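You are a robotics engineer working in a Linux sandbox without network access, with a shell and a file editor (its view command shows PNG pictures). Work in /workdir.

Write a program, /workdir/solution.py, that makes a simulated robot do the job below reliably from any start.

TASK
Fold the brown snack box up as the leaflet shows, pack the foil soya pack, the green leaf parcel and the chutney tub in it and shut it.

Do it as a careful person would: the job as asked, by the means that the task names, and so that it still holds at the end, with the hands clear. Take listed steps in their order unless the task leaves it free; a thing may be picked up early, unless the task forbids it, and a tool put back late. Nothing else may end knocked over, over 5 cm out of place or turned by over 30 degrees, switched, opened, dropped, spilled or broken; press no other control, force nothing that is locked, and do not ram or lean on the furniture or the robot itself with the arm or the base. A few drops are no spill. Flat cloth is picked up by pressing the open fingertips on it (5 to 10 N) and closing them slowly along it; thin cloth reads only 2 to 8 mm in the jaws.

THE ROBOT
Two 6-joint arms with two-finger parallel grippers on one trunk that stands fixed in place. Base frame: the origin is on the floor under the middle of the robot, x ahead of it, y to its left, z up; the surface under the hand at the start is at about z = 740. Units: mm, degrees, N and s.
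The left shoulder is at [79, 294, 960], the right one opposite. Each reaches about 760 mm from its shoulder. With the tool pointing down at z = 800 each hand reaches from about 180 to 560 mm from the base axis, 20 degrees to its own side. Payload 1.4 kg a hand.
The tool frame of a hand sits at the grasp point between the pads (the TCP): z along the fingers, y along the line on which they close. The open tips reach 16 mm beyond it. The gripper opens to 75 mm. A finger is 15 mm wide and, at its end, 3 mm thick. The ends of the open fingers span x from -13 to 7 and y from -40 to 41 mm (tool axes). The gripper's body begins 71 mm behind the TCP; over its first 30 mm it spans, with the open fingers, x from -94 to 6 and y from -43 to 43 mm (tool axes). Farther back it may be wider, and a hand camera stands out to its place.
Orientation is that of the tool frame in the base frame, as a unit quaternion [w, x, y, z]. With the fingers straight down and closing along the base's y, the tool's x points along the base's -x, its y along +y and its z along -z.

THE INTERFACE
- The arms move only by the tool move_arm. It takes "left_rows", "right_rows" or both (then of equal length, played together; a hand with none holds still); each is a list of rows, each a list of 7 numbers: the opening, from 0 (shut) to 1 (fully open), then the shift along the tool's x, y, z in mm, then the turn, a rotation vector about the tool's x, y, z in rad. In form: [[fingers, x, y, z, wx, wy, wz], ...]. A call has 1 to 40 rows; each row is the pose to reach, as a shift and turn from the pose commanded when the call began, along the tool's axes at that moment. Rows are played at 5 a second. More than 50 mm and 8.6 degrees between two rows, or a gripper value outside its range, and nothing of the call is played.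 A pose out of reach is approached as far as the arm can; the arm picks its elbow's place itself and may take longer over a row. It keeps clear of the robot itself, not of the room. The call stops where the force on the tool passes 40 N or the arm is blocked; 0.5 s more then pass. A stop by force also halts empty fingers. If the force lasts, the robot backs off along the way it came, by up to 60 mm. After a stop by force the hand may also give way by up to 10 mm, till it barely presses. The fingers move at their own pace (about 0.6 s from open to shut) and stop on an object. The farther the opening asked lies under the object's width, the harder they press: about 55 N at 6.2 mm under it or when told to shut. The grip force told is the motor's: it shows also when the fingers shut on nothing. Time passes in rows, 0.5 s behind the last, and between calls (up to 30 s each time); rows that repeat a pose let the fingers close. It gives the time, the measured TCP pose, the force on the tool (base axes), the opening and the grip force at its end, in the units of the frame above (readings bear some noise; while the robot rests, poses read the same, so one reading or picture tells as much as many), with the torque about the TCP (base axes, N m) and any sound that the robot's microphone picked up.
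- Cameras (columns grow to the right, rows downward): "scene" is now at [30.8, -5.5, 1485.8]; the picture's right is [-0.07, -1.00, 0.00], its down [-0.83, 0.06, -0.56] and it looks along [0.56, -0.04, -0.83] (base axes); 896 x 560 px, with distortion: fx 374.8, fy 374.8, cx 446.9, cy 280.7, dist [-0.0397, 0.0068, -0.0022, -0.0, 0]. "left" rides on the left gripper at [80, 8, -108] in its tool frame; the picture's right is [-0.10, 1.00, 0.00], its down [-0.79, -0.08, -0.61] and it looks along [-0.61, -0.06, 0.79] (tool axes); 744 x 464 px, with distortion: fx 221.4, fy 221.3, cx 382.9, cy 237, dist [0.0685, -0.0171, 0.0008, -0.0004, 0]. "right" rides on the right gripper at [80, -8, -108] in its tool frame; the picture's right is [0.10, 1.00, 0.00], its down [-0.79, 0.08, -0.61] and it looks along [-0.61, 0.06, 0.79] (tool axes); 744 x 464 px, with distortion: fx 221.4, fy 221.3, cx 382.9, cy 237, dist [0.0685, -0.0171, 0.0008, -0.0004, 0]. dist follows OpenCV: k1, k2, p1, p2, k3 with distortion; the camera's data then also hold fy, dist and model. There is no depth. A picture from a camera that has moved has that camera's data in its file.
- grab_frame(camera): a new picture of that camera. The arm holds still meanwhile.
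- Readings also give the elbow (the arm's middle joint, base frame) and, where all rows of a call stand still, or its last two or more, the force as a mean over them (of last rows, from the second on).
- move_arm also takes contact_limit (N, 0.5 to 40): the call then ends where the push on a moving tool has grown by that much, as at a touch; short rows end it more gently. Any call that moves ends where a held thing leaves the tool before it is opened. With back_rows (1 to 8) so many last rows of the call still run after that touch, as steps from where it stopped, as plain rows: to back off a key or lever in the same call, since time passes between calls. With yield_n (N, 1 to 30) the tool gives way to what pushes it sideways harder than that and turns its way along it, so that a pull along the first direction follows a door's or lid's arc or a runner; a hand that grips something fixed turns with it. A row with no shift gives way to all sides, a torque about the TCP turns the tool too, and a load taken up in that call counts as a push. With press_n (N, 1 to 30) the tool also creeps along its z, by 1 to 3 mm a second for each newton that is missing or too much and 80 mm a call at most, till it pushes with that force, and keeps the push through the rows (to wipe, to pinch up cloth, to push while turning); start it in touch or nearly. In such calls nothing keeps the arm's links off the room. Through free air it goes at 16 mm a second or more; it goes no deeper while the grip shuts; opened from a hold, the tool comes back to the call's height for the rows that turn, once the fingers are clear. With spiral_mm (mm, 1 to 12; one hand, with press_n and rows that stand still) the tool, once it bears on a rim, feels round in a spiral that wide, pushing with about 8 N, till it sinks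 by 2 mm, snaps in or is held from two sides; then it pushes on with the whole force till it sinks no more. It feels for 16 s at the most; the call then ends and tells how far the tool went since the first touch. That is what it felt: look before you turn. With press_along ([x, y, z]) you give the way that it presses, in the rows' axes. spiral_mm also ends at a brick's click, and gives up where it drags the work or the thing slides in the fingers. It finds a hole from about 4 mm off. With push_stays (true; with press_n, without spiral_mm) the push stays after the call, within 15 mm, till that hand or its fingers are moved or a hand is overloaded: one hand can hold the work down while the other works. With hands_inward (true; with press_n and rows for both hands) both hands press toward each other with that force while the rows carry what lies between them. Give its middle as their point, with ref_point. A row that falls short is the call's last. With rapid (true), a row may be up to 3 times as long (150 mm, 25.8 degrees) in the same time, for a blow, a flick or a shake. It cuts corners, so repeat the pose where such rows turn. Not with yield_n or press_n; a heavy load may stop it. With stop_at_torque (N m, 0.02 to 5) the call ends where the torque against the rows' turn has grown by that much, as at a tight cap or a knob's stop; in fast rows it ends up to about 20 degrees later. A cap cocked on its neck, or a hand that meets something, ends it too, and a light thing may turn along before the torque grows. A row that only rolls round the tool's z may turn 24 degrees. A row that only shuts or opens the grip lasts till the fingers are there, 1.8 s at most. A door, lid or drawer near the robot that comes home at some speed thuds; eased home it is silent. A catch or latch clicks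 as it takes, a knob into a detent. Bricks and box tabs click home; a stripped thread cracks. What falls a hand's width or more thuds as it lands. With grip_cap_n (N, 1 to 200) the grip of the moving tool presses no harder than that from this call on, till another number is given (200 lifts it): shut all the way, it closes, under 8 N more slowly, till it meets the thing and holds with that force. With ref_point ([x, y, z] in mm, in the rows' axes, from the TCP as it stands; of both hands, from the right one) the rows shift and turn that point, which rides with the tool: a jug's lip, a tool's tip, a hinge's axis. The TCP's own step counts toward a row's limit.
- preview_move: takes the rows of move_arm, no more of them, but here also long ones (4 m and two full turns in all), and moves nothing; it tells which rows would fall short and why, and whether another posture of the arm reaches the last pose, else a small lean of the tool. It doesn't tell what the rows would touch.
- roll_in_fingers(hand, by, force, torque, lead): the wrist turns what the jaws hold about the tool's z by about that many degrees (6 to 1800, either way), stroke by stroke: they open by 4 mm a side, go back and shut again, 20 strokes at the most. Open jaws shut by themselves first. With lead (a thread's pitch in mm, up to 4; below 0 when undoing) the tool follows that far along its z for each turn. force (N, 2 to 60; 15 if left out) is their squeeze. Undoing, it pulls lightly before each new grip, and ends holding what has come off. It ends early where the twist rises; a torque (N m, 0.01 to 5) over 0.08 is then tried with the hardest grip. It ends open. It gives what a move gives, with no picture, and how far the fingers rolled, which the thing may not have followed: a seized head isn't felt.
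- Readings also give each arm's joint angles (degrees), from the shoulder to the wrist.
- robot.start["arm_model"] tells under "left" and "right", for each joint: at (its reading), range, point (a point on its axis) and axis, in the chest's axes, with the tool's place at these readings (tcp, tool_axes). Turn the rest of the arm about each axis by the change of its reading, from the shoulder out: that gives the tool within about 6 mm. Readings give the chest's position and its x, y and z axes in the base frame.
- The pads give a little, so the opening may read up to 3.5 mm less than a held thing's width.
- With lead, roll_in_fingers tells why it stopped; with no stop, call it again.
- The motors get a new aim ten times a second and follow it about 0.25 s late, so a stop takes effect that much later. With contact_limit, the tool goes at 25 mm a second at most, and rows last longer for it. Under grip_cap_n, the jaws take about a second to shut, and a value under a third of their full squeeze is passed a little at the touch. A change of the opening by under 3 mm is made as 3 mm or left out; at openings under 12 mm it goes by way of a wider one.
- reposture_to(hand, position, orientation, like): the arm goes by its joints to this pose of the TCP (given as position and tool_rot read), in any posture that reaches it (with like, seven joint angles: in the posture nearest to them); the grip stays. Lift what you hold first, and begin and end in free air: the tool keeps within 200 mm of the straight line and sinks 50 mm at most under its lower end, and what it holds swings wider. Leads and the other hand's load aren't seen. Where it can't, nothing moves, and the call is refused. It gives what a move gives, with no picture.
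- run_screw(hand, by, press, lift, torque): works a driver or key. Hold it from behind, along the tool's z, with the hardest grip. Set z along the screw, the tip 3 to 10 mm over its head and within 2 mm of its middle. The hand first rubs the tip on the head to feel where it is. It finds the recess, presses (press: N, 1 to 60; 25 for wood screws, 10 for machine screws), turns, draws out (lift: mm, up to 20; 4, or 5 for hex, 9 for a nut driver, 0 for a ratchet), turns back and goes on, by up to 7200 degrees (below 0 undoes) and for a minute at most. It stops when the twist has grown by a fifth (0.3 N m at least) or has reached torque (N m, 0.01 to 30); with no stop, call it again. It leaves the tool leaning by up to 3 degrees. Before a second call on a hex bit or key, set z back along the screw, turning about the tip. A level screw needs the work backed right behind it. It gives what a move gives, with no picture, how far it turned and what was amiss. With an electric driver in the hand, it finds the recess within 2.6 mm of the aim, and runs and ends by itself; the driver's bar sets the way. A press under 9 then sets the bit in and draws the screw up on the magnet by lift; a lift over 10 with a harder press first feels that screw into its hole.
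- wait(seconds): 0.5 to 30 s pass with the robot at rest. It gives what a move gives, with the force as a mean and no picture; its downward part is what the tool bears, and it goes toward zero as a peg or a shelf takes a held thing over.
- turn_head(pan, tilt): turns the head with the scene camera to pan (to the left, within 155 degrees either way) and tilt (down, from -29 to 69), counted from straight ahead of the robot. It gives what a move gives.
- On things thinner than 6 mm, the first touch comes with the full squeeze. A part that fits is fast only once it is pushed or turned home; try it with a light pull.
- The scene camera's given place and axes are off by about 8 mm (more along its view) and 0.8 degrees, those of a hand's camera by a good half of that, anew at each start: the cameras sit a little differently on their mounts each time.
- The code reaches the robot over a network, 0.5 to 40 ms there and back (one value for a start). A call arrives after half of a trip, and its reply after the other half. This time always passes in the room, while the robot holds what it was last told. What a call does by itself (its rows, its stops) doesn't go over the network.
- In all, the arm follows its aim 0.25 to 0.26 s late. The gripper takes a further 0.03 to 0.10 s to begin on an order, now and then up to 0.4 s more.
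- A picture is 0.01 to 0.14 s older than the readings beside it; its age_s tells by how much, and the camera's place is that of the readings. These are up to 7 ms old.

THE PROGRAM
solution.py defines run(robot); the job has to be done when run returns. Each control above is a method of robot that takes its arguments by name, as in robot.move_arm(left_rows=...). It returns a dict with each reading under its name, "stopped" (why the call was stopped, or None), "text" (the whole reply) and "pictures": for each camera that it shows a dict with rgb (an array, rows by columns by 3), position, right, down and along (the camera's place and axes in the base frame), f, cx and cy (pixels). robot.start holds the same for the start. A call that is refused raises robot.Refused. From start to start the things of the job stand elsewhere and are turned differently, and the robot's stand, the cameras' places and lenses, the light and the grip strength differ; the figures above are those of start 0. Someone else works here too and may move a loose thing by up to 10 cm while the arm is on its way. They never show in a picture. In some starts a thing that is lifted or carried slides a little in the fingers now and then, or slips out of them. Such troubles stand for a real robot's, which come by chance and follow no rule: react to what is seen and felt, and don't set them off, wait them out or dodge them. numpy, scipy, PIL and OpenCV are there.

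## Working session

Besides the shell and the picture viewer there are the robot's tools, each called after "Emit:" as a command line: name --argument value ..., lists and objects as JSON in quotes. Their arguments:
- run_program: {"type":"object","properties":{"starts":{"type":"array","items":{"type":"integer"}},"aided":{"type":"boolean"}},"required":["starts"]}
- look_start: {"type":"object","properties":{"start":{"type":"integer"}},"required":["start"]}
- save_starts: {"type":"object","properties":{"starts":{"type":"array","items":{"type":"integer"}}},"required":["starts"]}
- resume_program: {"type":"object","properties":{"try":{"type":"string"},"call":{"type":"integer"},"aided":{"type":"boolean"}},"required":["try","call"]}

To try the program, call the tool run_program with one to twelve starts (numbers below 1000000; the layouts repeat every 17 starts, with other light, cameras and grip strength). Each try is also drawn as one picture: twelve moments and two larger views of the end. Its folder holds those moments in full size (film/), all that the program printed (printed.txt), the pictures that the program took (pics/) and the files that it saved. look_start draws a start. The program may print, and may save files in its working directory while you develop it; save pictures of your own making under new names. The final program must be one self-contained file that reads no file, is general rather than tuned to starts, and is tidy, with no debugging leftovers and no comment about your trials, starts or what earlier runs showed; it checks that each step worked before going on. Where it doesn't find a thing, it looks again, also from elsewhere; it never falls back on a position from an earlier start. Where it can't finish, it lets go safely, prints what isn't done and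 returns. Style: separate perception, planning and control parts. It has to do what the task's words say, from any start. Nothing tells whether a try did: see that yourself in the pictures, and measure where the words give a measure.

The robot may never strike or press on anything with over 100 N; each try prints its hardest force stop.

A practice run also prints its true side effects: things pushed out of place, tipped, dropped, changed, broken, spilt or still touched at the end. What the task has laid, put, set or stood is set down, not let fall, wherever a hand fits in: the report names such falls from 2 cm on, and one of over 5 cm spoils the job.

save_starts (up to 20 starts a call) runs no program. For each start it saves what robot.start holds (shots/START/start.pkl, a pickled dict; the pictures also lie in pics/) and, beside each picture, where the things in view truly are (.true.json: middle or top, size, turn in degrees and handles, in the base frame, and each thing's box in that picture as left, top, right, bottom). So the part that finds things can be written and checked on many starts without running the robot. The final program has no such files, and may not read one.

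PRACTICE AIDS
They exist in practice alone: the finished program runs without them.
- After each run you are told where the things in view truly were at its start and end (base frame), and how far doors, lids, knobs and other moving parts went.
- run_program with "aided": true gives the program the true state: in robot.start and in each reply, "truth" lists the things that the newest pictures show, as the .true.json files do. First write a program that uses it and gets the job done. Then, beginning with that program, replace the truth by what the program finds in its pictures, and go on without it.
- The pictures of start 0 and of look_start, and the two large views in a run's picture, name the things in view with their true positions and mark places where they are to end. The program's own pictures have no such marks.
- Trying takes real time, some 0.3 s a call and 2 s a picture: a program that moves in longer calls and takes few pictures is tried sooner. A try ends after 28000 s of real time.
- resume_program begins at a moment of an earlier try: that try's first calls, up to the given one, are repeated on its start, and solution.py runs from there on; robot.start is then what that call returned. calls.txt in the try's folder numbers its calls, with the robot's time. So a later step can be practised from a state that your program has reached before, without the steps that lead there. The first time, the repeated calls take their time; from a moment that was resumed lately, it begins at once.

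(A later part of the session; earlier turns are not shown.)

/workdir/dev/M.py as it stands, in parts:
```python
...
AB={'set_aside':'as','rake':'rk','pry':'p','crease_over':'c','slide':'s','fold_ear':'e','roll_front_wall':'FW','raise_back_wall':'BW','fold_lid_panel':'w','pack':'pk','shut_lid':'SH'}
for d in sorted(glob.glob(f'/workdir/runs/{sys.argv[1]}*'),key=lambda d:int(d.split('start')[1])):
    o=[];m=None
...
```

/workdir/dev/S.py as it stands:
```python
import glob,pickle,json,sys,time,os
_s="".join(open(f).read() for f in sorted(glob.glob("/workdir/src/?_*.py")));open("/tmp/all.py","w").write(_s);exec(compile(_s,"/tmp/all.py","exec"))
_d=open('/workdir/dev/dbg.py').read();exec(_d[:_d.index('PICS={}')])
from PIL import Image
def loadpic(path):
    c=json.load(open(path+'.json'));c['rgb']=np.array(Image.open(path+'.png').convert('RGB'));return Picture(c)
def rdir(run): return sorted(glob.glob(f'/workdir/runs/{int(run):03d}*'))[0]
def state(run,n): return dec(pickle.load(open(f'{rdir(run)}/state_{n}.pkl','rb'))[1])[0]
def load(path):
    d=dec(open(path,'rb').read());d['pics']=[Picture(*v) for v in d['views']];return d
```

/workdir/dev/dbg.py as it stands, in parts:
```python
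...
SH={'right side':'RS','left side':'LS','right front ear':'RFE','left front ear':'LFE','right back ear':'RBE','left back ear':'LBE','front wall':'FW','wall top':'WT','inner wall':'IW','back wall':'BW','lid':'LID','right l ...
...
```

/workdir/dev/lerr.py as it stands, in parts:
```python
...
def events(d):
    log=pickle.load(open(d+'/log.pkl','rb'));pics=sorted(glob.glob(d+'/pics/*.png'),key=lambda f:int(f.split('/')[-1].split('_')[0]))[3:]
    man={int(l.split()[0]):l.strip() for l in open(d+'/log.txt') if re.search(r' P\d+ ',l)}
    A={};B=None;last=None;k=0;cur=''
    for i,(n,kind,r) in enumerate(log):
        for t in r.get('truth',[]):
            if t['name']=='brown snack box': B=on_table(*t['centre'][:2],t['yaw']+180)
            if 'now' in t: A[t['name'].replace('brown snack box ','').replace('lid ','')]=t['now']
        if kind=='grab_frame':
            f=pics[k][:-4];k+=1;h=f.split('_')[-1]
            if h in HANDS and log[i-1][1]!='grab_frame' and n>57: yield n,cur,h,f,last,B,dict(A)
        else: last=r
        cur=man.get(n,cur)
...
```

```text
truly, at the start (base frame, mm): brown snack box middle [428.0, -80.0, 741.0], turned -160.0 degrees; foil soya pack middle [350.0, 214.0, 750.0], turned 130.0 degrees; brown snack box inside top [429.0, -82.0, 743.0], turned -160.0 degrees; green leaf parcel middle [532.0, 286.0, 750.0], turned 82.0 degrees; chutney tub middle [564.0, 159.0, 750.0], turned -69.0 degrees; brown snack box right side middle [322.0, -119.0, 741.0], turned to 0.0 degrees (shut 90.0, open 0.0); brown snack box right front ear middle [281.0, -9.0, 741.0], turned to -0.0 degrees (shut 90.0, open 0.0); brown snack box right back ear middle [363.0, -229.0, 741.0], turned to 0.0 degrees (shut 90.0, open 0.0); brown snack box front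 wall middle [387.0, 31.0, 741.0], turned to -0.0 degrees (shut 90.0, open 0.0); brown snack box wall top middle [377.0, 59.0, 741.0], turned to -0.0 degrees (shut 90.0, open 0.0); brown snack box inner wall middle [366.0, 87.0, 741.0], turned to -0.0 degrees (shut 90.0, open 0.0); brown snack box back wall middle [469.0, -191.0, 741.0], turned to -0.0 degrees (shut 90.0, open 0.0); brown snack box left side middle [534.0, -41.0, 741.0], turned to 0.0 degrees (shut 90.0, open 0.0); brown snack box left front ear middle [493.0, 70.0, 741.0], turned to -0.0 degrees (shut 90.0, open 0.0); brown snack box right lid wing middle [413.0, -336.0, 741.0], turned to 0.0 degrees (shut 90.0, open 0.0); brown snack box left back ear middle [575.0, -151.0, 741.0], turned to 0.0 degrees (shut 90.0, open 0.0)
truly, at the end (base frame, mm): brown snack box middle [489.0, -43.0, 741.0], turned -163.0 degrees; foil soya pack middle [447.0, -38.0, 753.0], turned 93.0 degrees; brown snack box inside top [490.0, -45.0, 743.0], turned -163.0 degrees; green leaf parcel middle [527.0, -15.0, 753.0], turned -60.0 degrees; chutney tub middle [512.0, -92.0, 753.0], turned 10.0 degrees; brown snack box right lid wing middle [411.0, -131.0, 861.0], turned to 27.8 degrees (shut 90.0, open 0.0); brown snack box right back ear middle [453.0, -143.0, 774.0], turned to 97.5 degrees (shut 90.0, open 0.0); brown snack box inner wall middle [449.0, 88.0, 782.0], turned to 64.1 degrees (shut 90.0, open 0.0); brown snack box lid middle [510.0, -111.0, 863.0], turned to 57.1 degrees (shut 90.0, open 0.0); brown snack box wall top middle [446.0, 96.0, 756.0], turned to 36.6 degrees (shut 90.0, open 0.0)
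truly, parts that move: brown snack box right side turns from 90 (shut) to 0 (open) degrees: 0 at the start, 0 to 140.7 on the way, 76.9 at the end; brown snack box right front ear turns from 90 (shut) to 0 (open) degrees: -0 at the start, -10.1 to 162.5 on the way, 97.3 at the end; brown snack box right back ear turns from 90 (shut) to 0 (open) degrees: 0 at the start, -10.1 to 162.5 on the way, 97.5 at the end; brown snack box front wall turns from 90 (shut) to 0 (open) degrees: -0 at the start, -0.9 to 90.6 on the way, 12.8 at the end; brown snack box wall top turns from 90 (shut) to 0 (open) degrees: -0 at the start, -0.2 to 80.5 on the way, 36.6 at the end; brown snack box inner wall turns from 90 (shut) to 0 (open) degrees: -0 at the start, -0 to 132.3 on the way, 64.1 at the end; brown snack box back wall turns from 90 (shut) to 0 (open) degrees: -0 at the start, -2 to 103.4 on the way, 77.2 at the end; brown snack box left side turns from 90 (shut) to 0 (open) degrees: 0 at the start, 0 to 154.5 on the way, 78.2 at the end

start 35: the program ran to its end; ended at 1354 s after 728 calls; force stops 0; side effects: none; picture: runs/085_start35/film.png
truly, at the start (base frame, mm): brown snack box middle [335.0, -58.0, 741.0], turned 178.0 degrees; foil soya pack middle [301.0, 226.0, 750.0], turned 67.0 degrees; brown snack box inside top [334.0, -59.0, 743.0], turned 178.0 degrees; green leaf parcel middle [465.0, 278.0, 750.0], turned -94.0 degrees; chutney tub middle [539.0, 15.0, 750.0], turned -43.0 degrees; brown snack box inner wall middle [342.0, 120.0, 741.0], turned to -0.0 degrees (shut 90.0, open 0.0); brown snack box wall top middle [341.0, 90.0, 741.0], turned to -0.0 degrees (shut 90.0, open 0.0); brown snack box right side middle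 [221.0, -53.0, 741.0], turned to 0.0 degrees (shut 90.0, open 0.0); brown snack box right back ear middle [217.0, -170.0, 741.0], turned to 0.0 degrees (shut 90.0, open 0.0); brown snack box front wall middle [339.0, 61.0, 741.0], turned to -0.0 degrees (shut 90.0, open 0.0); brown snack box back wall middle [330.0, -176.0, 741.0], turned to -0.0 degrees (shut 90.0, open 0.0); brown snack box left front ear middle [452.0, 55.0, 741.0], turned to -0.0 degrees (shut 90.0, open 0.0); brown snack box right front ear middle [227.0, 65.0, 741.0], turned to -0.0 degrees (shut 90.0, open 0.0); brown snack box left side middle [448.0, -62.0, 741.0], turned to 0.0 degrees (shut 90.0, open 0.0); brown snack box left back ear middle [443.0, -180.0, 741.0], turned to 0.0 degrees (shut 90.0, open 0.0); brown snack box right lid wing middle [222.0, -288.0, 741.0], turned to 0.0 degrees (shut 90.0, open 0.0)
truly, at the end (base frame, mm): brown snack box back wall middle [387.0, -108.0, 768.0], turned to 87.8 degrees (shut 90.0, open 0.0); brown snack box wall top middle [362.0, 71.0, 795.0], turned to 81.2 degrees (shut 90.0, open 0.0); brown snack box front wall middle [362.0, 74.0, 768.0], turned to 89.5 degrees (shut 90.0, open 0.0); brown snack box inner wall middle [363.0, 67.0, 769.0], turned to 97.9 degrees (shut 90.0, open 0.0); brown snack box lid flap middle [363.0, 63.0, 770.0], turned to 86.8 degrees (shut 90.0, open 0.0)
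truly, parts that move: brown snack box inner wall turns from 90 (shut) to 0 (open) degrees: -0 at the start, -0 to 104.1 on the way, 97.9 at the end; brown snack box wall top turns from 90 (shut) to 0 (open) degrees: -0 at the start, -0.2 to 96.6 on the way, 81.2 at the end; brown snack box right side turns from 90 (shut) to 0 (open) degrees: 0 at the start, 0 to 155.8 on the way, 89.4 at the end; brown snack box right back ear turns from 90 (shut) to 0 (open) degrees: 0 at the start, -57.6 to 161.7 on the way, 89.9 at the end; brown snack box front wall turns from 90 (shut) to 0 (open) degrees: -0 at the start, -0 to 90.4 on the way, 89.5 at the end; brown snack box back wall turns from 90 (shut) to 0 (open) degrees: -0 at the start, -1.3 to 90.5 on the way, 87.8 at the end; brown snack box left front ear turns from 90 (shut) to 0 (open) degrees: -0 at the start, -43.3 to 156.1 on the way, 89.6 at the end; brown snack box right front ear turns from 90 (shut) to 0 (open) degrees: -0 at the start, -57.2 to 160.5 on the way, 89.6 at the end

start 40: the program ran to its end; ended at 1275 s after 691 calls; force stops 0; side effects: none; picture: runs/085_start40/film.png
truly, at the start (base frame, mm): brown snack box middle [414.0, -35.0, 741.0], turned 146.0 degrees; foil soya pack middle [343.0, 250.0, 750.0], turned 120.0 degrees; brown snack box inside top [413.0, -37.0, 743.0], turned 146.0 degrees; green leaf parcel middle [519.0, 263.0, 750.0], turned 127.0 degrees; chutney tub middle [639.0, 199.0, 750.0], turned -158.0 degrees; brown snack box right back ear middle [254.0, -69.0, 741.0], turned to 0.0 degrees (shut 90.0, open 0.0); brown snack box right side middle [321.0, 29.0, 741.0], turned to 0.0 degrees (shut 90.0, open 0.0); brown snack box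 back wall middle [347.0, -133.0, 741.0], turned to -0.0 degrees (shut 90.0, open 0.0); brown snack box right front ear middle [387.0, 126.0, 741.0], turned to -0.0 degrees (shut 90.0, open 0.0); brown snack box right lid wing middle [197.0, -171.0, 741.0], turned to 0.0 degrees (shut 90.0, open 0.0); brown snack box lid middle [284.0, -226.0, 741.0], turned to -0.0 degrees (shut 90.0, open 0.0); brown snack box left back ear middle [441.0, -196.0, 741.0], turned to 0.0 degrees (shut 90.0, open 0.0); brown snack box left side middle [507.0, -99.0, 741.0], turned to -0.0 degrees (shut 90.0, open 0.0); brown snack box front wall middle [481.0, 62.0, 741.0], turned to -0.0 degrees (shut 90.0, open 0.0); brown snack box inner wall middle [514.0, 111.0, 741.0], turned to -0.0 degrees (shut 90.0, open 0.0); brown snack box left lid wing middle [366.0, -287.0, 741.0], turned to 0.0 degrees (shut 90.0, open 0.0)
truly, at the end (base frame, mm): brown snack box back wall middle [398.0, -97.0, 768.0], turned to 87.8 degrees (shut 90.0, open 0.0); brown snack box wall top middle [376.0, 83.0, 795.0], turned to 80.4 degrees (shut 90.0, open 0.0); brown snack box front wall middle [375.0, 86.0, 768.0], turned to 89.6 degrees (shut 90.0, open 0.0); brown snack box inner wall middle [376.0, 79.0, 770.0], turned to 98.8 degrees (shut 90.0, open 0.0); brown snack box lid flap middle [377.0, 74.0, 766.0], turned to 85.4 degrees (shut 90.0, open 0.0)
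truly, parts that move: brown snack box right back ear turns from 90 (shut) to 0 (open) degrees: 0 at the start, -48.7 to 163.1 on the way, 89.9 at the end; brown snack box right side turns from 90 (shut) to 0 (open) degrees: 0 at the start, 0 to 153.2 on the way, 89.7 at the end; brown snack box back wall turns from 90 (shut) to 0 (open) degrees: -0 at the start, -1.9 to 90.5 on the way, 87.8 at the end; brown snack box right front ear turns from 90 (shut) to 0 (open) degrees: -0 at the start, -48.3 to 162.4 on the way, 89.6 at the end; brown snack box right lid wing turns from 90 (shut) to 0 (open) degrees: 0 at the start, 0 to 152.9 on the way, 88.1 at the end; brown snack box lid turns from 90 (shut) to 0 (open) degrees: -0 at the start, -3.3 to 94.4 on the way, 94.4 at the end; brown snack box left back ear turns from 90 (shut) to 0 (open) degrees: 0 at the start, -45.3 to 155.1 on the way, 89.9 at the end; brown snack box left side turns from 90 (shut) to 0 (open) degrees: -0 at the start, -0 to 152.2 on the way, 89.7 at the end

start 41: the program ran to its end; ended at 1388 s after 739 calls; force stops 0; side effects: none; picture: runs/085_start41/film.png
truly, at the start (base frame, mm): brown snack box middle [342.0, -2.0, 741.0], turned -165.0 degrees; foil soya pack middle [311.0, 342.0, 750.0], turned -113.0 degrees; brown snack box inside top [343.0, -4.0, 743.0], turned -165.0 degrees; green leaf parcel middle [491.0, 335.0, 750.0], turned 63.0 degrees; chutney tub middle [460.0, 206.0, 750.0], turned -74.0 degrees; brown snack box right side middle [233.0, -32.0, 741.0], turned to 0.0 degrees (shut 90.0, open 0.0); brown snack box right front ear middle [203.0, 82.0, 741.0], turned to -0.0 degrees (shut 90.0, open 0.0); brown snack box front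 wall middle [311.0, 112.0, 741.0], turned to -0.0 degrees (shut 90.0, open 0.0); brown snack box wall top middle [304.0, 141.0, 741.0], turned to -0.0 degrees (shut 90.0, open 0.0); brown snack box right back ear middle [264.0, -145.0, 741.0], turned to 0.0 degrees (shut 90.0, open 0.0); brown snack box inner wall middle [296.0, 169.0, 741.0], turned to -0.0 degrees (shut 90.0, open 0.0); brown snack box back wall middle [373.0, -116.0, 741.0], turned to -0.0 degrees (shut 90.0, open 0.0); brown snack box left side middle [452.0, 27.0, 741.0], turned to 0.0 degrees (shut 90.0, open 0.0); brown snack box left front ear middle [421.0, 141.0, 741.0], turned to -0.0 degrees (shut 90.0, open 0.0); brown snack box left back ear middle [482.0, -86.0, 741.0], turned to 0.0 degrees (shut 90.0, open 0.0); brown snack box right lid wing middle [305.0, -256.0, 741.0], turned to 0.0 degrees (shut 90.0, open 0.0)
truly, at the end (base frame, mm): brown snack box back wall middle [381.0, -120.0, 768.0], turned to 87.7 degrees (shut 90.0, open 0.0); brown snack box wall top middle [377.0, 61.0, 795.0], turned to 80.9 degrees (shut 90.0, open 0.0); brown snack box front wall middle [377.0, 64.0, 768.0], turned to 89.5 degrees (shut 90.0, open 0.0); brown snack box inner wall middle [377.0, 57.0, 769.0], turned to 98.3 degrees (shut 90.0, open 0.0)
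truly, parts that move: brown snack box right side turns from 90 (shut) to 0 (open) degrees: 0 at the start, 0 to 155.5 on the way, 89.4 at the end; brown snack box right front ear turns from 90 (shut) to 0 (open) degrees: -0 at the start, -55.9 to 162.8 on the way, 89.7 at the end; brown snack box front wall turns from 90 (shut) to 0 (open) degrees: -0 at the start, -0.7 to 90.4 on the way, 89.5 at the end; brown snack box wall top turns from 90 (shut) to 0 (open) degrees: -0 at the start, -0.2 to 95.9 on the way, 80.9 at the end; brown snack box right back ear turns from 90 (shut) to 0 (open) degrees: 0 at the start, -56.3 to 162.3 on the way, 89.7 at the end; brown snack box inner wall turns from 90 (shut) to 0 (open) degrees: -0 at the start, -0 to 105.6 on the way, 98.3 at the end; brown snack box back wall turns from 90 (shut) to 0 (open) degrees: -0 at the start, -1.2 to 90.5 on the way, 87.7 at the end; brown snack box left side turns from 90 (shut) to 0 (open) degrees: 0 at the start, 0 to 153 on the way, 89.4 at the end

start 43: the program ran to its end; ended at 1472 s after 837 calls; force stops 0; side effects: none; picture: runs/085_start43/film.png
truly, at the start (base frame, mm): brown snack box middle [361.0, -145.0, 741.0], turned -174.0 degrees; foil soya pack middle [330.0, 156.0, 750.0], turned -90.0 degrees; brown snack box inside top [362.0, -146.0, 743.0], turned -174.0 degrees; green leaf parcel middle [475.0, 150.0, 750.0], turned -145.0 degrees; chutney tub middle [551.0, 35.0, 750.0], turned 130.0 degrees; brown snack box inner wall middle [342.0, 32.0, 741.0], turned to -0.0 degrees (shut 90.0, open 0.0); brown snack box right side middle [249.0, -157.0, 741.0], turned to 0.0 degrees (shut 90.0, open 0.0); brown snack box front wall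 middle [348.0, -27.0, 741.0], turned to -0.0 degrees (shut 90.0, open 0.0); brown snack box right front ear middle [236.0, -40.0, 741.0], turned to -0.0 degrees (shut 90.0, open 0.0); brown snack box wall top middle [345.0, 3.0, 741.0], turned to -0.0 degrees (shut 90.0, open 0.0); brown snack box back wall middle [375.0, -262.0, 741.0], turned to -0.0 degrees (shut 90.0, open 0.0); brown snack box left front ear middle [461.0, -15.0, 741.0], turned to -0.0 degrees (shut 90.0, open 0.0); brown snack box right back ear middle [262.0, -274.0, 741.0], turned to 0.0 degrees (shut 90.0, open 0.0); brown snack box left side middle [474.0, -132.0, 741.0], turned to 0.0 degrees (shut 90.0, open 0.0); brown snack box left back ear middle [487.0, -249.0, 741.0], turned to 0.0 degrees (shut 90.0, open 0.0); brown snack box lid middle [387.0, -375.0, 741.0], turned to 0.0 degrees (shut 90.0, open 0.0)
truly, at the end (base frame, mm): brown snack box back wall middle [393.0, -112.0, 768.0], turned to 87.7 degrees (shut 90.0, open 0.0); cup rack middle [315.0, 785.0, 748.0], turned -90.0 degrees; brown snack box wall top middle [379.0, 68.0, 795.0], turned to 76.7 degrees (shut 90.0, open 0.0); brown snack box front wall middle [379.0, 71.0, 768.0], turned to 89.6 degrees (shut 90.0, open 0.0); brown snack box inner wall middle [379.0, 64.0, 770.0], turned to 102.4 degrees (shut 90.0, open 0.0); brown snack box lid flap middle [380.0, 60.0, 771.0], turned to 86.9 degrees (shut 90.0, open 0.0)
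truly, parts that move: brown snack box inner wall turns from 90 (shut) to 0 (open) degrees: -0 at the start, -0 to 107.4 on the way, 102.4 at the end; brown snack box right side turns from 90 (shut) to 0 (open) degrees: 0 at the start, 0 to 155.1 on the way, 89.4 at the end; brown snack box front wall turns from 90 (shut) to 0 (open) degrees: -0 at the start, -1.8 to 90.5 on the way, 89.6 at the end; brown snack box right front ear turns from 90 (shut) to 0 (open) degrees: -0 at the start, -54.7 to 162.7 on the way, 89.8 at the end; brown snack box wall top turns from 90 (shut) to 0 (open) degrees: -0 at the start, -0.1 to 86 on the way, 76.7 at the end; brown snack box back wall turns from 90 (shut) to 0 (open) degrees: -0 at the start, -1.5 to 90.5 on the way, 87.7 at the end; brown snack box left front ear turns from 90 (shut) to 0 (open) degrees: -0 at the start, -18.5 to 160 on the way, 89.6 at the end; brown snack box right back ear turns from 90 (shut) to 0 (open) degrees: 0 at the start, -55 to 162.7 on the way, 90 at the end

start 49: the program ran to its end; ended at 1430 s after 773 calls; force stops 1, the hardest at 40 N; side effects: none; picture: runs/085_start49/film.png
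truly, at the start (base frame, mm): brown snack box middle [455.0, -123.0, 741.0], turned -146.0 degrees; foil soya pack middle [504.0, 159.0, 750.0], turned -148.0 degrees; brown snack box inside top [456.0, -124.0, 743.0], turned -146.0 degrees; green leaf parcel middle [645.0, 75.0, 750.0], turned -101.0 degrees; chutney tub middle [329.0, 119.0, 750.0], turned 82.0 degrees; brown snack box right front ear middle [296.0, -88.0, 741.0], turned to -0.0 degrees (shut 90.0, open 0.0); brown snack box right side middle [361.0, -186.0, 741.0], turned to 0.0 degrees (shut 90.0, open 0.0); brown snack box inner wall middle [357.0, 25.0, 741.0], turned to -0.0 degrees (shut 90.0, open 0.0); brown snack box front wall middle [390.0, -24.0, 741.0], turned to -0.0 degrees (shut 90.0, open 0.0); brown snack box wall top middle [373.0, 1.0, 741.0], turned to -0.0 degrees (shut 90.0, open 0.0); brown snack box left front ear middle [484.0, 38.0, 741.0], turned to -0.0 degrees (shut 90.0, open 0.0); brown snack box right back ear middle [427.0, -283.0, 741.0], turned to 0.0 degrees (shut 90.0, open 0.0); brown snack box left side middle [549.0, -60.0, 741.0], turned to 0.0 degrees (shut 90.0, open 0.0); brown snack box back wall middle [521.0, -221.0, 741.0], turned to -0.0 degrees (shut 90.0, open 0.0); brown snack box left back ear middle [615.0, -158.0, 741.0], turned to 0.0 degrees (shut 90.0, open 0.0); brown snack box right lid wing middle [500.0, -375.0, 741.0], turned to 0.0 degrees (shut 90.0, open 0.0)
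truly, at the end (base frame, mm): brown snack box back wall middle [405.0, -101.0, 768.0], turned to 87.7 degrees (shut 90.0, open 0.0); brown snack box wall top middle [397.0, 80.0, 795.0], turned to 75.6 degrees (shut 90.0, open 0.0); brown snack box front wall middle [397.0, 83.0, 768.0], turned to 89.7 degrees (shut 90.0, open 0.0); brown snack box inner wall middle [397.0, 76.0, 770.0], turned to 103.4 degrees (shut 90.0, open 0.0); cup rack middle [365.0, 835.0, 748.0], turned -90.0 degrees
truly, parts that move: brown snack box right front ear turns from 90 (shut) to 0 (open) degrees: -0 at the start, -17.2 to 162.6 on the way, 89.9 at the end; brown snack box right side turns from 90 (shut) to 0 (open) degrees: 0 at the start, 0 to 144.6 on the way, 89.4 at the end; brown snack box inner wall turns from 90 (shut) to 0 (open) degrees: -0 at the start, -0 to 109.6 on the way, 103.4 at the end; brown snack box front wall turns from 90 (shut) to 0 (open) degrees: -0 at the start, -0.2 to 90.4 on the way, 89.7 at the end; brown snack box wall top turns from 90 (shut) to 0 (open) degrees: -0 at the start, -0.2 to 84.4 on the way, 75.6 at the end; brown snack box left front ear turns from 90 (shut) to 0 (open) degrees: -0 at the start, -16.5 to 160.7 on the way, 89.6 at the end; brown snack box right back ear turns from 90 (shut) to 0 (open) degrees: 0 at the start, -17.3 to 162.6 on the way, 90 at the end; brown snack box left side turns from 90 (shut) to 0 (open) degrees: 0 at the start, 0 to 144.4 on the way, 89.4 at the end

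start 19: the program ran to its end; ended at 1363 s after 728 calls; force stops 0; side effects: none; picture: runs/085_start19/film.png
truly, at the start (base frame, mm): brown snack box middle [430.0, -152.0, 741.0], turned -173.0 degrees; foil soya pack middle [368.0, 249.0, 750.0], turned -119.0 degrees; brown snack box inside top [430.0, -153.0, 743.0], turned -173.0 degrees; green leaf parcel middle [537.0, 201.0, 750.0], turned -10.0 degrees; chutney tub middle [346.0, 126.0, 750.0], turned 49.0 degrees; brown snack box right front ear middle [303.0, -49.0, 741.0], turned to -0.0 degrees (shut 90.0, open 0.0); brown snack box right side middle [318.0, -165.0, 741.0], turned to 0.0 degrees (shut 90.0, open 0.0); brown snack box front wall middle [416.0, -34.0, 741.0], turned to -0.0 degrees (shut 90.0, open 0.0); brown snack box wall top middle [412.0, -5.0, 741.0], turned to -0.0 degrees (shut 90.0, open 0.0); brown snack box inner wall middle [408.0, 25.0, 741.0], turned to -0.0 degrees (shut 90.0, open 0.0); brown snack box right back ear middle [332.0, -282.0, 741.0], turned to 0.0 degrees (shut 90.0, open 0.0); brown snack box left front ear middle [528.0, -21.0, 741.0], turned to -0.0 degrees (shut 90.0, open 0.0); brown snack box back wall middle [444.0, -269.0, 741.0], turned to -0.0 degrees (shut 90.0, open 0.0); brown snack box left side middle [542.0, -138.0, 741.0], turned to 0.0 degrees (shut 90.0, open 0.0); brown snack box left back ear middle [556.0, -255.0, 741.0], turned to 0.0 degrees (shut 90.0, open 0.0); brown snack box right lid wing middle [356.0, -397.0, 741.0], turned to 0.0 degrees (shut 90.0, open 0.0)
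truly, at the end (base frame, mm): brown snack box back wall middle [393.0, -112.0, 768.0], turned to 87.7 degrees (shut 90.0, open 0.0); brown snack box wall top middle [380.0, 69.0, 795.0], turned to 81.3 degrees (shut 90.0, open 0.0); brown snack box front wall middle [380.0, 72.0, 768.0], turned to 89.5 degrees (shut 90.0, open 0.0); cup rack middle [365.0, 785.0, 748.0], turned -90.0 degrees; brown snack box inner wall middle [381.0, 65.0, 769.0], turned to 98.0 degrees (shut 90.0, open 0.0); brown snack box lid flap middle [381.0, 60.0, 766.0], turned to 85.2 degrees (shut 90.0, open 0.0)
truly, parts that move: brown snack box right front ear turns from 90 (shut) to 0 (open) degrees: -0 at the start, -51.4 to 162.2 on the way, 89.6 at the end; brown snack box right side turns from 90 (shut) to 0 (open) degrees: 0 at the start, 0 to 154.1 on the way, 89.7 at the end; brown snack box front wall turns from 90 (shut) to 0 (open) degrees: -0 at the start, -1.2 to 90.4 on the way, 89.5 at the end; brown snack box wall top turns from 90 (shut) to 0 (open) degrees: -0 at the start, -0.2 to 95.7 on the way, 81.3 at the end; brown snack box inner wall turns from 90 (shut) to 0 (open) degrees: -0 at the start, -0 to 110.9 on the way, 98 at the end; brown snack box right back ear turns from 90 (shut) to 0 (open) degrees: 0 at the start, -51.8 to 162.6 on the way, 89.8 at the end; brown snack box left front ear turns from 90 (shut) to 0 (open) degrees: -0 at the start, -61.6 to 154.7 on the way, 89.6 at the end; brown snack box back wall turns from 90 (shut) to 0 (open) degrees: -0 at the start, -2 to 90.5 on the way, 87.7 at the end

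start 27: the program ran to its end; ended at 1395 s after 753 calls; force stops 0; side effects: none; picture: runs/085_start27/film.png
truly, at the start (base frame, mm): brown snack box middle [379.0, -263.0, 741.0], turned -179.0 degrees; foil soya pack middle [356.0, 47.0, 750.0], turned -158.0 degrees; brown snack box inside top [379.0, -264.0, 743.0], turned -179.0 degrees; green leaf parcel middle [647.0, 34.0, 750.0], turned 179.0 degrees; chutney tub middle [605.0, -125.0, 750.0], turned -160.0 degrees; brown snack box right side middle [266.0, -265.0, 741.0], turned to -0.0 degrees (shut 90.0, open 0.0); brown snack box back wall middle [381.0, -381.0, 741.0], turned to -0.0 degrees (shut 90.0, open 0.0); brown snack box right back ear middle [268.0, -382.0, 741.0], turned to 0.0 degrees (shut 90.0, open 0.0); brown snack box front wall middle [376.0, -144.0, 741.0], turned to -0.0 degrees (shut 90.0, open 0.0); brown snack box right front ear middle [263.0, -147.0, 741.0], turned to -0.0 degrees (shut 90.0, open 0.0); brown snack box left side middle [492.0, -260.0, 741.0], turned to 0.0 degrees (shut 90.0, open 0.0); brown snack box wall top middle [376.0, -114.0, 741.0], turned to -0.0 degrees (shut 90.0, open 0.0); brown snack box inner wall middle [375.0, -85.0, 741.0], turned to -0.0 degrees (shut 90.0, open 0.0); brown snack box left back ear middle [494.0, -378.0, 741.0], turned to 0.0 degrees (shut 90.0, open 0.0); brown snack box left front ear middle [489.0, -143.0, 741.0], turned to -0.0 degrees (shut 90.0, open 0.0); brown snack box lid middle [383.0, -494.0, 741.0], turned to 0.0 degrees (shut 90.0, open 0.0)
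truly, at the end (base frame, mm): cup rack middle [365.0, 735.0, 748.0], turned -90.0 degrees; brown snack box back wall middle [397.0, -109.0, 768.0], turned to 87.8 degrees (shut 90.0, open 0.0); brown snack box wall top middle [386.0, 72.0, 795.0], turned to 79.9 degrees (shut 90.0, open 0.0); brown snack box front wall middle [386.0, 75.0, 768.0], turned to 89.6 degrees (shut 90.0, open 0.0); brown snack box inner wall middle [386.0, 68.0, 770.0], turned to 99.2 degrees (shut 90.0, open 0.0); brown snack box lid flap middle [387.0, 63.0, 766.0], turned to 85.4 degrees (shut 90.0, open 0.0)
truly, parts that move: brown snack box right side turns from 90 (shut) to 0 (open) degrees: -0 at the start, -0 to 154.3 on the way, 89.7 at the end; brown snack box back wall turns from 90 (shut) to 0 (open) degrees: -0 at the start, -1.6 to 90.5 on the way, 87.8 at the end; brown snack box right back ear turns from 90 (shut) to 0 (open) degrees: 0 at the start, -52.5 to 161.9 on the way, 89.8 at the end; brown snack box front wall turns from 90 (shut) to 0 (open) degrees: -0 at the start, -0.5 to 90.4 on the way, 89.6 at the end; brown snack box right front ear turns from 90 (shut) to 0 (open) degrees: -0 at the start, -52.1 to 162.4 on the way, 89.6 at the end; brown snack box left side turns from 90 (shut) to 0 (open) degrees: 0 at the start, 0 to 149.4 on the way, 89.7 at the end; brown snack box wall top turns from 90 (shut) to 0 (open) degrees: -0 at the start, -0.2 to 96.2 on the way, 79.9 at the end; brown snack box inner wall turns from 90 (shut) to 0 (open) degrees: -0 at the start, -0 to 109.5 on the way, 99.2 at the end

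start 31: the program ran to its end; ended at 1376 s after 724 calls; force stops 1, the hardest at 40 N; side effects: none; picture: runs/085_start31/film.png
truly, at the start (base frame, mm): brown snack box middle [436.0, -66.0, 741.0], turned -179.0 degrees; foil soya pack middle [714.0, 96.0, 750.0], turned -94.0 degrees; brown snack box inside top [436.0, -67.0, 743.0], turned -179.0 degrees; green leaf parcel middle [485.0, 243.0, 750.0], turned -139.0 degrees; chutney tub middle [588.0, 93.0, 750.0], turned -145.0 degrees; brown snack box right front ear middle [320.0, 49.0, 741.0], turned to -0.0 degrees (shut 90.0, open 0.0); brown snack box inner wall middle [432.0, 112.0, 741.0], turned to -0.0 degrees (shut 90.0, open 0.0); brown snack box wall top middle [432.0, 83.0, 741.0], turned to -0.0 degrees (shut 90.0, open 0.0); brown snack box right side middle [323.0, -68.0, 741.0], turned to 0.0 degrees (shut 90.0, open 0.0); brown snack box front wall middle [433.0, 53.0, 741.0], turned to -0.0 degrees (shut 90.0, open 0.0); brown snack box right back ear middle [326.0, -186.0, 741.0], turned to 0.0 degrees (shut 90.0, open 0.0); brown snack box back wall middle [439.0, -184.0, 741.0], turned to -0.0 degrees (shut 90.0, open 0.0); brown snack box left front ear middle [546.0, 55.0, 741.0], turned to -0.0 degrees (shut 90.0, open 0.0); brown snack box right lid wing middle [340.0, -303.0, 741.0], turned to 0.0 degrees (shut 90.0, open 0.0); brown snack box left side middle [549.0, -63.0, 741.0], turned to 0.0 degrees (shut 90.0, open 0.0); brown snack box lid middle [442.0, -297.0, 741.0], turned to 0.0 degrees (shut 90.0, open 0.0)
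truly, at the end (base frame, mm): brown snack box back wall middle [403.0, -112.0, 768.0], turned to 87.7 degrees (shut 90.0, open 0.0); brown snack box wall top middle [378.0, 67.0, 795.0], turned to 76.8 degrees (shut 90.0, open 0.0); brown snack box front wall middle [378.0, 71.0, 768.0], turned to 89.6 degrees (shut 90.0, open 0.0); brown snack box inner wall middle [379.0, 64.0, 770.0], turned to 102.3 degrees (shut 90.0, open 0.0); brown snack box lid flap middle [379.0, 59.0, 770.0], turned to 86.8 degrees (shut 90.0, open 0.0); cup rack middle [415.0, 785.0, 748.0], turned -90.0 degrees
truly, parts that move: brown snack box right front ear turns from 90 (shut) to 0 (open) degrees: -0 at the start, -34.4 to 162.8 on the way, 89.6 at the end; brown snack box inner wall turns from 90 (shut) to 0 (open) degrees: -0 at the start, -0 to 110.2 on the way, 102.3 at the end; brown snack box wall top turns from 90 (shut) to 0 (open) degrees: -0 at the start, -0.1 to 89.4 on the way, 76.8 at the end; brown snack box right side turns from 90 (shut) to 0 (open) degrees: 0 at the start, 0 to 149.5 on the way, 89.4 at the end; brown snack box front wall turns from 90 (shut) to 0 (open) degrees: -0 at the start, -1.3 to 90.4 on the way, 89.6 at the end; brown snack box right back ear turns from 90 (shut) to 0 (open) degrees: 0 at the start, -34.8 to 162.7 on the way, 89.8 at the end; brown snack box back wall turns from 90 (shut) to 0 (open) degrees: -0 at the start, -2.2 to 90.5 on the way, 87.7 at the end; brown snack box left front ear turns from 90 (shut) to 0 (open) degrees: -0 at the start, -58.7 to 157.5 on the way, 89.6 at the end
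```

```bash
cd /workdir/dev; python M.py 085
```

```text
start17 v11,11 as as [95 locate [ 8.6 -1.9 0. ] err [ 8.6 -3.6 0.1]] p-2 p2 p19 p34 p70 c <187 crease_ov:10 row 16 (left ): blocked ( on something outside)>77 s c86 p2 p8 p31 p69 c87 e88 e91 e90 e92 s 433:FW++89 BW27 s w86 s w88 w60 pk pk pk 735:SH86,92 770 DONE t=1422 @(414,-18,741,5,t0) WT=80 IW=99
start19 v11,11 as p20 p <106 pry:21 row 13 (right ): blocked>35 p70 c93 p13 s p33 p69 c92 s e89 s e90 s e90 e92 s 422:FW <462 roll_fron:61 row 2 (left ): held thing left tool>++88 BW29 s w87 s w87 w60 pk pk pk 688:SH86,93 728 DONE t=1362 @(384,-14,741,2,t0) WT=81 IW=98 FL=85
start21 v11,11 as as <89 moved foil soya pack> <89 INT foil soya pack has moved> as as p20 p39 p70 c80 s p14 p30 p69 c86 s e91 e91 e89 e90 s 455:FW(P26)++79/90 BW79/90,27 s(P20) w79/90 s w79/90 w79/90 pk pk pk 737:SH79/90,86 780 DONE t=1393 @(369,-17,741,7,t0) FL=85
start25 v11,11 as as 113:rk 130:rk 147:rk 159:rk p(P22)10 p28 p58 c82 p2 p10 p36 p68 c95 s e89 e89 e91 e92 s 480:FW <505 roll_fron:54/reach row 12 (left ): held thing left tool>++89 BW29 w87 s w88 w61 pk pk pk 752:SH44,18 [795 FL=88/70]83,84 798:SH45,1683,81 845:SH46,1582,80 891:SH45/62,1745/62,83 937 FAILED Failed('the lid does not stay shut') [] t=1691 @(421,65,741,6,t0) RBE=98 LBE=96 WT=81 IW=98 BW=62 LID=19 LW=81 FL=78
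start27 v11,11 as as [87 locate unseen err [ 2.6 -2. -1.1]] as p20 p36 p72 c89 s p11 p25 s p60 c91 s e91 s e90 s e89 e90 s 450:FW <480 roll_fron:56/settle row 1 (left ): held thing left tool>++90 BW26 s w86 s w87 w60 pk pk pk 714:SH86,93 753 DONE t=1394 @(386,-19,741,3,t0) WT=80 IW=99 FL=85
start29 v11,11 as p23 p38 p70 c <135 crease_ov:13 stopped stopped (right ): 55 N > <135 crease_ov:13 stopped (right ) 55 N > <136 crease_ov:14 right row 2 (row 2: joint 4 at its end (1 is at shoulder); short by 10.0 mm and >INT <139 back_out right row 1 (row 1: joint 4 at its end (1 is at shoulder); short by 8.0 mm and 1.0 d> <140 back_out right row 2 (row 2: joint 4 at its end (1 is at shoulder); short by 4.0 mm and 0.0 d> <141 back_out right row 2 (row 2: joint 4 at its end (1 is at shoulder); short by 3.0 mm and 0.0 d> <142 back_out right row 2 (row 2: joint 4 at its end (1 is at shoulder); short by 4.0 mm and 0.0 d> <143 back_out right row 2 (row 2: joint 4 at its end (1 is at shoulder); short by 4.0 mm and 0.0 d> <144 back_out right row 2 (row 2: joint 4 at its end (1 is at shoulder); short by 4.0 mm and 0.0 d> <145 back_out right row 3 (row 3: joint 4 at its end (1 is at shoulder); short by 11.0 mm and 1.0 >80 s p20 p34 p71 c91 e87 s e90 e87 e91 366:FW <394 roll_fron:51/release:2 row 8 (left ): held thing left tool>++88 BW28 s w86 s w90/52 [552 WT=82/44] [552 IW=98/68] w <573 INT right missed its grasp>82/91 [588 FW=90/18] [588 WT=82/45] [588 IW=98/36] w82/92 [617 FW=90/18] [617 WT=82/38] [617 IW=98/36] pk [643 FW=90/18] [643 WT=82/38] [643 IW=98/36] pk [664 FW=90/19] [664 WT=82/38] [664 IW=98/36] pk [689 FW=90/19] [689 WT=82/38] [689 IW=98/36] 689:SH90/14,82/41 [730 IW=98/68] [730 BW=58/82*] [730 LID=76/57*] [730 FL=88/51] [730 ERR-1.4 29.5 -1. ] 730:SH81/72,82/91 [771 FW=90/14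] [771 WT=82/38] [771 IW=98/76] [771 RW=88/28] [771 FL=88/51] [771 ERR-3.5 27.4 -4.2] 771:SH <801 shut_lid:50 row 4 (left ): held thing left tool> <803 shut_lid:50 row 4 (right ): 40 N >INT90/13,82/45 [818 IW=98/79] [818 RW=88/31] [818 LW=86/41] [818 FL=88/74] [818 ERR-2.2 14.8 -2.3] 818:SH90/13,82/37 [855 IW=98/64] [855 RW=88/28] [855 LW=86/32] [855 FL=88/74] 855 FAILED Failed('the lid does not stay shut') [] t=1612 @(502,-36,741,17,t0) RS=77 LS=78 RFE=97 RBE=98 LBE=95 FW=13 WT=37 IW=64 BW=77 LID=57 RW=28 LW=32 FL=74
start31 v11,11 57:rk 70:rk 85:rk 102:rk p <123 pry:21 row 15 (right ): 40 N >INT15 p <145 pry:21 row 13 (right ): blocked>30 p <157 pry:21 row 13 (right ): blocked>72 c93 s p26 p71 c89 s e90 e91 e89 e91 s 387:FW <391 moved foil soya pack> <391 INT foil soya pack has moved>0 400:FW <404 moved foil soya pack> <404 INT foil soya pack has moved>1 413:FW <442 roll_fron:57 row 9 (left ): held thing left tool>++89 BW15 s w0/-11 s w89 w62 pk pk pk 689:SH86,92 724 DONE t=1376 @(395,-10,741,8,t0)
start35 v11,11 as p24 p55 p73 c90 s p20 p38 p71 c93 s e90 s(P34) e90 s e89 e89 s 412:FW++90 BW16 s w88 s w88 w62 pk pk pk 686:SH87,91 728 DONE t=1354 @(390,-17,741,7,t0) WT=81 IW=98
start40 v11,11 as p25 p65 c89 p20 p37 p70 c91 s e88 s e89 s e90 e91 s 376:FW++89 BW26 s w85 s w88 w61 pk pk pk 651:SH86,93 691 DONE t=1274 @(391,-11,741,5,t0) WT=80 IW=99 FL=85
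start41 v11,11 p25 p40 p70 c90 s p(P20)20 s p35 p69 c92 s e89 s e91 e87 s e89 s 397:FW++89 BW27 s w86 s w88 w62 pk <620 pack:4/put_down:5 row 8 (left ): held thing left tool>INT pk pk pk 704:SH87,91 739 DONE t=1387 @(382,-19,741,1,t0) WT=81 IW=98
start43 v11,11 as as as p18 p40/32 p72 c <196 crease_ov:11 row 20 (right ): blocked ( on something outside)>78 c81 s p19 p35 p69 c91 s e88 s e90 e92 s e90 s 494:FW++79/89 BW79/89,26 s w79/89 s w79/89 w79/89 pk pk pk 796:SH79/89,89 837 DONE t=1471 @(384,-14,741,3,t0)
start49 v11,11 as as 112:rk 129:rk 146:rk as p19 p36 p70 c85 s p25 p55 p71 c <300 crease_ov:11 row 16 (right ): 40 N >INT68/74 c82 s e88 e92 e90 e92 s 468:FW++88 BW29 s w88 s w87 w60 pk pk pk 738:SH87,91 773 DONE t=1429 @(388,-19,741,2,t0)
```

```bash
cd /workdir/dev; bash T 085_start25 748 798 | cut -c1-150; echo; bash T 085_start17 735 770 | cut -c1-150
```

```text
# 752 look (415,-22,6)
# 752 shut_lid P9 
760 :35 L11 F[2 0 14] w0.0 
765 :37 R30 F[2 -2 0] w0.0 @(413,-16,741,6,t0) LBE=90 BW=87 LID=6 tub(428,-71,753,t0) soya(377,-9,753,t0) leaf(451,9,753,t0)
766 :38 
767 :39 R8 F[0 -9 12] w0.0 RBE=92 LBE=92 BW=91 LID=40
768 :40 L6 F[0 -1 -2] w0.0 @(414,-1,741,7,t0) RBE=96 LBE=95 tub(429,-56,753,t0) soya(378,4,753,t0) leaf(452,25,753,t0)
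770 :42/reach L15 F[1 5 1] w62.3 LID=37 FL=94
771 :43/settle L1 F[-1 6 -1] w62.3 LID=39 FL=120
772 :43/settle L1 F[-2 6 -2] w62.3 FL=116
773 :43/settle L1 F[-4 8 -2] w62.3 FL=113
776 :44 L7 F[3 2 5] w58.1 FL=127
777 :47 R24 F[3 1 14] w0.0 BW=55 LID=21
778 :50 L4 F[4 -2 0] w49.4 
779 :50 L4 F[2 -1 0] w43.3 
780 :50 L4 F[0 0 1] w37.6 
781 :50 L4 F[0 0 1] w37.6 
782 :50 L4 F[0 1 -1] w34.6 
783 :50 L5 F[-2 1 1] w28.5 
784 :52 L8 F[-3 3 0] w25.5 
785 :53/lift_off:2 L10 F[0 0 -2] w25.5 
786 :54 R6 F[2 0 -2] w0.0 BW=48
787 park/reach R1 F[3 0 -2] w74.9 BW=61
788 park/reach R12 F[2 -1 0] w74.9 BW=43 LID=19
791 park/reach L18 F[3 3 1] w74.5 FL=70
# 795 look (416,1,6) BW=44 LID=18 FL=88/70
# 798 look (415,1,6) RW=83 LW=84 FL=70
# 798 shut_lid P9 

# 735 look (413,-16,6)
# 735 shut_lid P9 
740 :35 L11 F[1 -1 14] w0.0 
745 :37 R30 F[4 0 -1] w0.0 BW=90 LID=6 soya(377,-7,753,t0)
746 :38 
747 :39 R8 F[1 -2 4] w0.0 @(413,-12,741,5,t0) LID=58 tub(426,-63,753,t0) soya(377,-2,753,t0) leaf(452,10,753,t0)
748 :40 L6 F[1 -1 -2] w0.0 
751 :44 L8 F[5 -3 1] w58.4 LID=68
752 :47 R24 F[0 0 17] w0.0 
753 :50 L4 F[4 -1 0] w48.1 BW=88 LID=73 FL=73
754 :50 L4 F[2 0 0] w45.1 @(413,-15,741,5,t0) BW=86 LID=76 FL=85
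755 :50 L4 F[1 0 2] w36.5 @(414,-19,741,5,t0) FL=99 tub(427,-70,753,t0) soya(378,-8,753,t0) leaf(453,3,753,t0)
756 :50 L4 F[-1 0 3] w38.6 LID=82 FL=94
757 :50 L4 F[-1 1 0] w34.0 LID=86 FL=92
758 :50 L5 F[0 0 3] w27.7 LID=88 RW=88
759 :52 L8 F[-2 2 8] w23.7 BW=88 LID=93 FL=87
760 :53/lift_off:2 L8 F[-1 1 -1] w23.7 
761 :54 R6 F[3 0 -1] w0.0 
# 770 look (413,-17,5) BW=86 LID=92 tub unseen soya unseen leaf unseen
# 770 DONE
# 770 end t=1422 cpu=127 @(414,-18,741,5,t0) RS=89 LS=89 RFE=90 LFE=90 RBE=90 LBE=90 FW=90 WT=80 IW=99 BW=88 LID=93 RW=88 LW=88 FL=87 tub(427,-69,753,
```

```bash
cd /workdir/dev; bash T 085_start29 515 552 | cut -c1-170
```

```text
# 519 look (387,-13,27) WT=82/72
# 519 fold_lid_panel yaw90 RW tilt-25 along31 peak153 seconds25 lead24 swing-7 turn-43 P5 
524 :15/take_hold:3 L5 F[1 0 1] w39.6 
525 :15/take_hold:5 L7 F[-1 1 1] w8.6 
526 :16 L1 F[0 1 5] w8.6 
534 :17/take_hold:3 R4 F[-1 -1 2] w47.5 
536 :17/take_hold:5 R7 F[1 1 1] w2.2 LID=2 RW=23
537 :18 L28 F[-2 2 3] w8.6 R28 F[-1 2 1] w2.2 @(386,-11,742,-15,t1) BW=22 LID=-4 RW=152
538 :19 @(386,-13,742,-15,t0) 
539 :20 L15 F[4 -3 1] w8.6 R15 F[0 0 0] w2.0 @(390,-15,742,6,t0) LID=-2 RW=86
540 :21/release:2 R6 F[1 0 1] w29.9 
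541 :21/release:3 R3 F[-1 1 -2] w29.9 
542 :22/release:2 L6 F[2 -1 1] w39.6 @(389,-2,741,7,t0) FW=87 WT=56 IW=88
543 :22/release:3 L5 F[2 -1 -2] w39.6 @(387,9,770,6,t18) WT=52
545 park/reach R18 F[-1 2 -1] w74.8 BW=26
547 park/reach L1 F[2 0 0] w74.8 @(388,4,763,6,t14) RS=84 RFE=88 FW=57 WT=44 IW=68
548 park/reach L17 F[3 3 1] w74.8 @(388,7,741,6,t0) FW=52 BW=29
# 552 look (387,9,6) ERR[-0.8 2. -0.2] FW=90/52 WT=82/44 IW=98/68 RW=88
# 552 fold_lid_panel yaw90 FL tilt12 along-16 peak120 seconds0 lead18 swing0 turn10 P0 
```

```bash
cd /workdir/dev; cat > A.py <<'E'
# A.py run from to keys: true angles whenever they change by 0.5
import pickle,sys,glob
from S import SH
d=sorted(glob.glob(f'/workdir/runs/{sys.argv[1]}*'))[-1];keys=sys.argv[4].split(',');A={};last={}
W={int(l.split()[0]):l.split()[1] for l in open(d+'/trace.txt') if l[0].isdigit() and len(l.split())>1};th=float(sys.argv[5]) if len(sys.argv)>5 else .5
for n,k,r in pickle.load(open(d+'/log.pkl','rb')):
    for t in r.get('truth',[]):
        if 'now' in t: A[SH.get(t['name'].replace('brown snack box ',''))]=t['now']
    if int(sys.argv[2])<=n<=int(sys.argv[3]) and (r.get('heard') or any(abs(A.get(k,0)-last.get(k,999))>th for k in keys)):
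        last=dict(A);print(n,W.get(n,k),*[f'{k}={A.get(k)}' for k in keys],r.get('heard') or '')
E
python A.py 085_start29 392 543 FW,WT,IW; python A.py 085_start25 590 768 RW,LW,RS,LS,RBE,LBE,BW 2; bash T 085_start29 498 519 | cut -c1-150
```

```text
392 roll_fron:49 FW=90.6 WT=55.4 IW=123.6 
393 roll_fron:50 FW=90.5 WT=55.0 IW=121.6 
394 roll_fron:51/release:2 FW=90.5 WT=56.9 IW=120.5 
395 roll_fron:51/release:2 FW=90.5 WT=57.5 IW=120.3 
397 roll_fron:54/reach FW=90.5 WT=58.1 IW=119.9 
403 roll_fron:57 FW=90.5 WT=58.9 IW=119.5 
404 roll_fron:61 FW=90.5 WT=59.5 IW=119.1 
405 roll_fron:61 FW=89.8 WT=77.3 IW=103.0 
406 roll_fron:61 FW=89.8 WT=80.5 IW=99.9 click, click
408 roll_fron:63/release:2 FW=89.6 WT=79.2 IW=99.9 
425 raise_bac:9/take_hold:5 FW=89.7 WT=79.2 IW=101.2 
426 raise_bac:10 FW=90.4 WT=78.6 IW=101.8 
428 raise_bac:12 FW=89.7 WT=77.2 IW=103.2 
429 raise_bac:13/release:2 FW=89.6 WT=75.9 IW=103.1 
449 slide:10/take_hold:5 FW=89.9 WT=75.8 IW=104.5 
454 slide:13/release:2 FW=89.7 WT=74.4 IW=104.5 
474 fold_lid_:15/take_hold:5 FW=90.0 WT=74.6 IW=105.7 
494 fold_lid_:22/release:2 FW=89.7 WT=73.5 IW=105.4 
510 slide:10/take_hold:5 FW=90.0 WT=73.6 IW=106.6 
512 slide:13/release:2 FW=89.8 WT=72.5 IW=106.4 
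525 fold_lid_:15/take_hold:5 FW=90.1 WT=72.7 IW=107.5 
542 fold_lid_:22/release:2 FW=86.9 WT=56.4 IW=87.7 
543 fold_lid_:22/release:3 FW=86.4 WT=52.5 IW=88.5 
590 grab_frame RW=0.0 LW=87.2 RS=89.0 LS=90.5 RBE=90.5 LBE=89.6 BW=28.7 
626 fold_lid_:17/take_hold:5 RW=17.3 LW=87.2 RS=89.0 LS=90.5 RBE=90.5 LBE=89.6 BW=25.0 
627 fold_lid_:18 RW=152.1 LW=87.2 RS=89.0 LS=90.5 RBE=90.5 LBE=89.6 BW=17.7 
629 fold_lid_:20 RW=85.9 LW=87.2 RS=89.0 LS=90.5 RBE=90.5 LBE=89.6 BW=17.6 
635 park/reach RW=85.9 LW=87.2 RS=89.0 LS=90.5 RBE=90.5 LBE=89.6 BW=25.6 
745 pack:4/put_down:13 RW=85.9 LW=87.2 RS=88.6 LS=91.4 RBE=90.5 LBE=87.2 BW=24.0 
765 shut_lid:37 RW=85.9 LW=87.2 RS=88.7 LS=91.4 RBE=90.5 LBE=89.5 BW=86.6 
767 shut_lid:39 RW=85.9 LW=87.0 RS=88.7 LS=91.4 RBE=92.3 LBE=92.1 BW=90.6 
768 shut_lid:40 RW=85.9 LW=86.7 RS=88.7 LS=91.4 RBE=95.6 LBE=95.3 BW=90.7 
# 504 look (402,26,-23) ERR[-2.1 1.9 0.2] LW=86
# 504 slide left yaw-90 ->(384,-16,29) FW P0 
509 :10/take_hold:3 L5 F[-3 2 2] w39.6 
510 :10/take_hold:5 L7 F[-2 2 1] w8.6 @(405,25,741,-23,t0) IW=107
511 :11 L20 F[0 -2 0] w8.6 @(387,-14,742,28,t0) BW=27
512 :13/release:2 L6 F[-1 1 1] w39.6 
513 :13/release:3 L4 F[3 -2 -2] w39.6 
# 519 look (387,-13,27) WT=82/72
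# 519 fold_lid_panel yaw90 RW tilt-25 along31 peak153 seconds25 lead24 swing-7 turn-43 P5 
```

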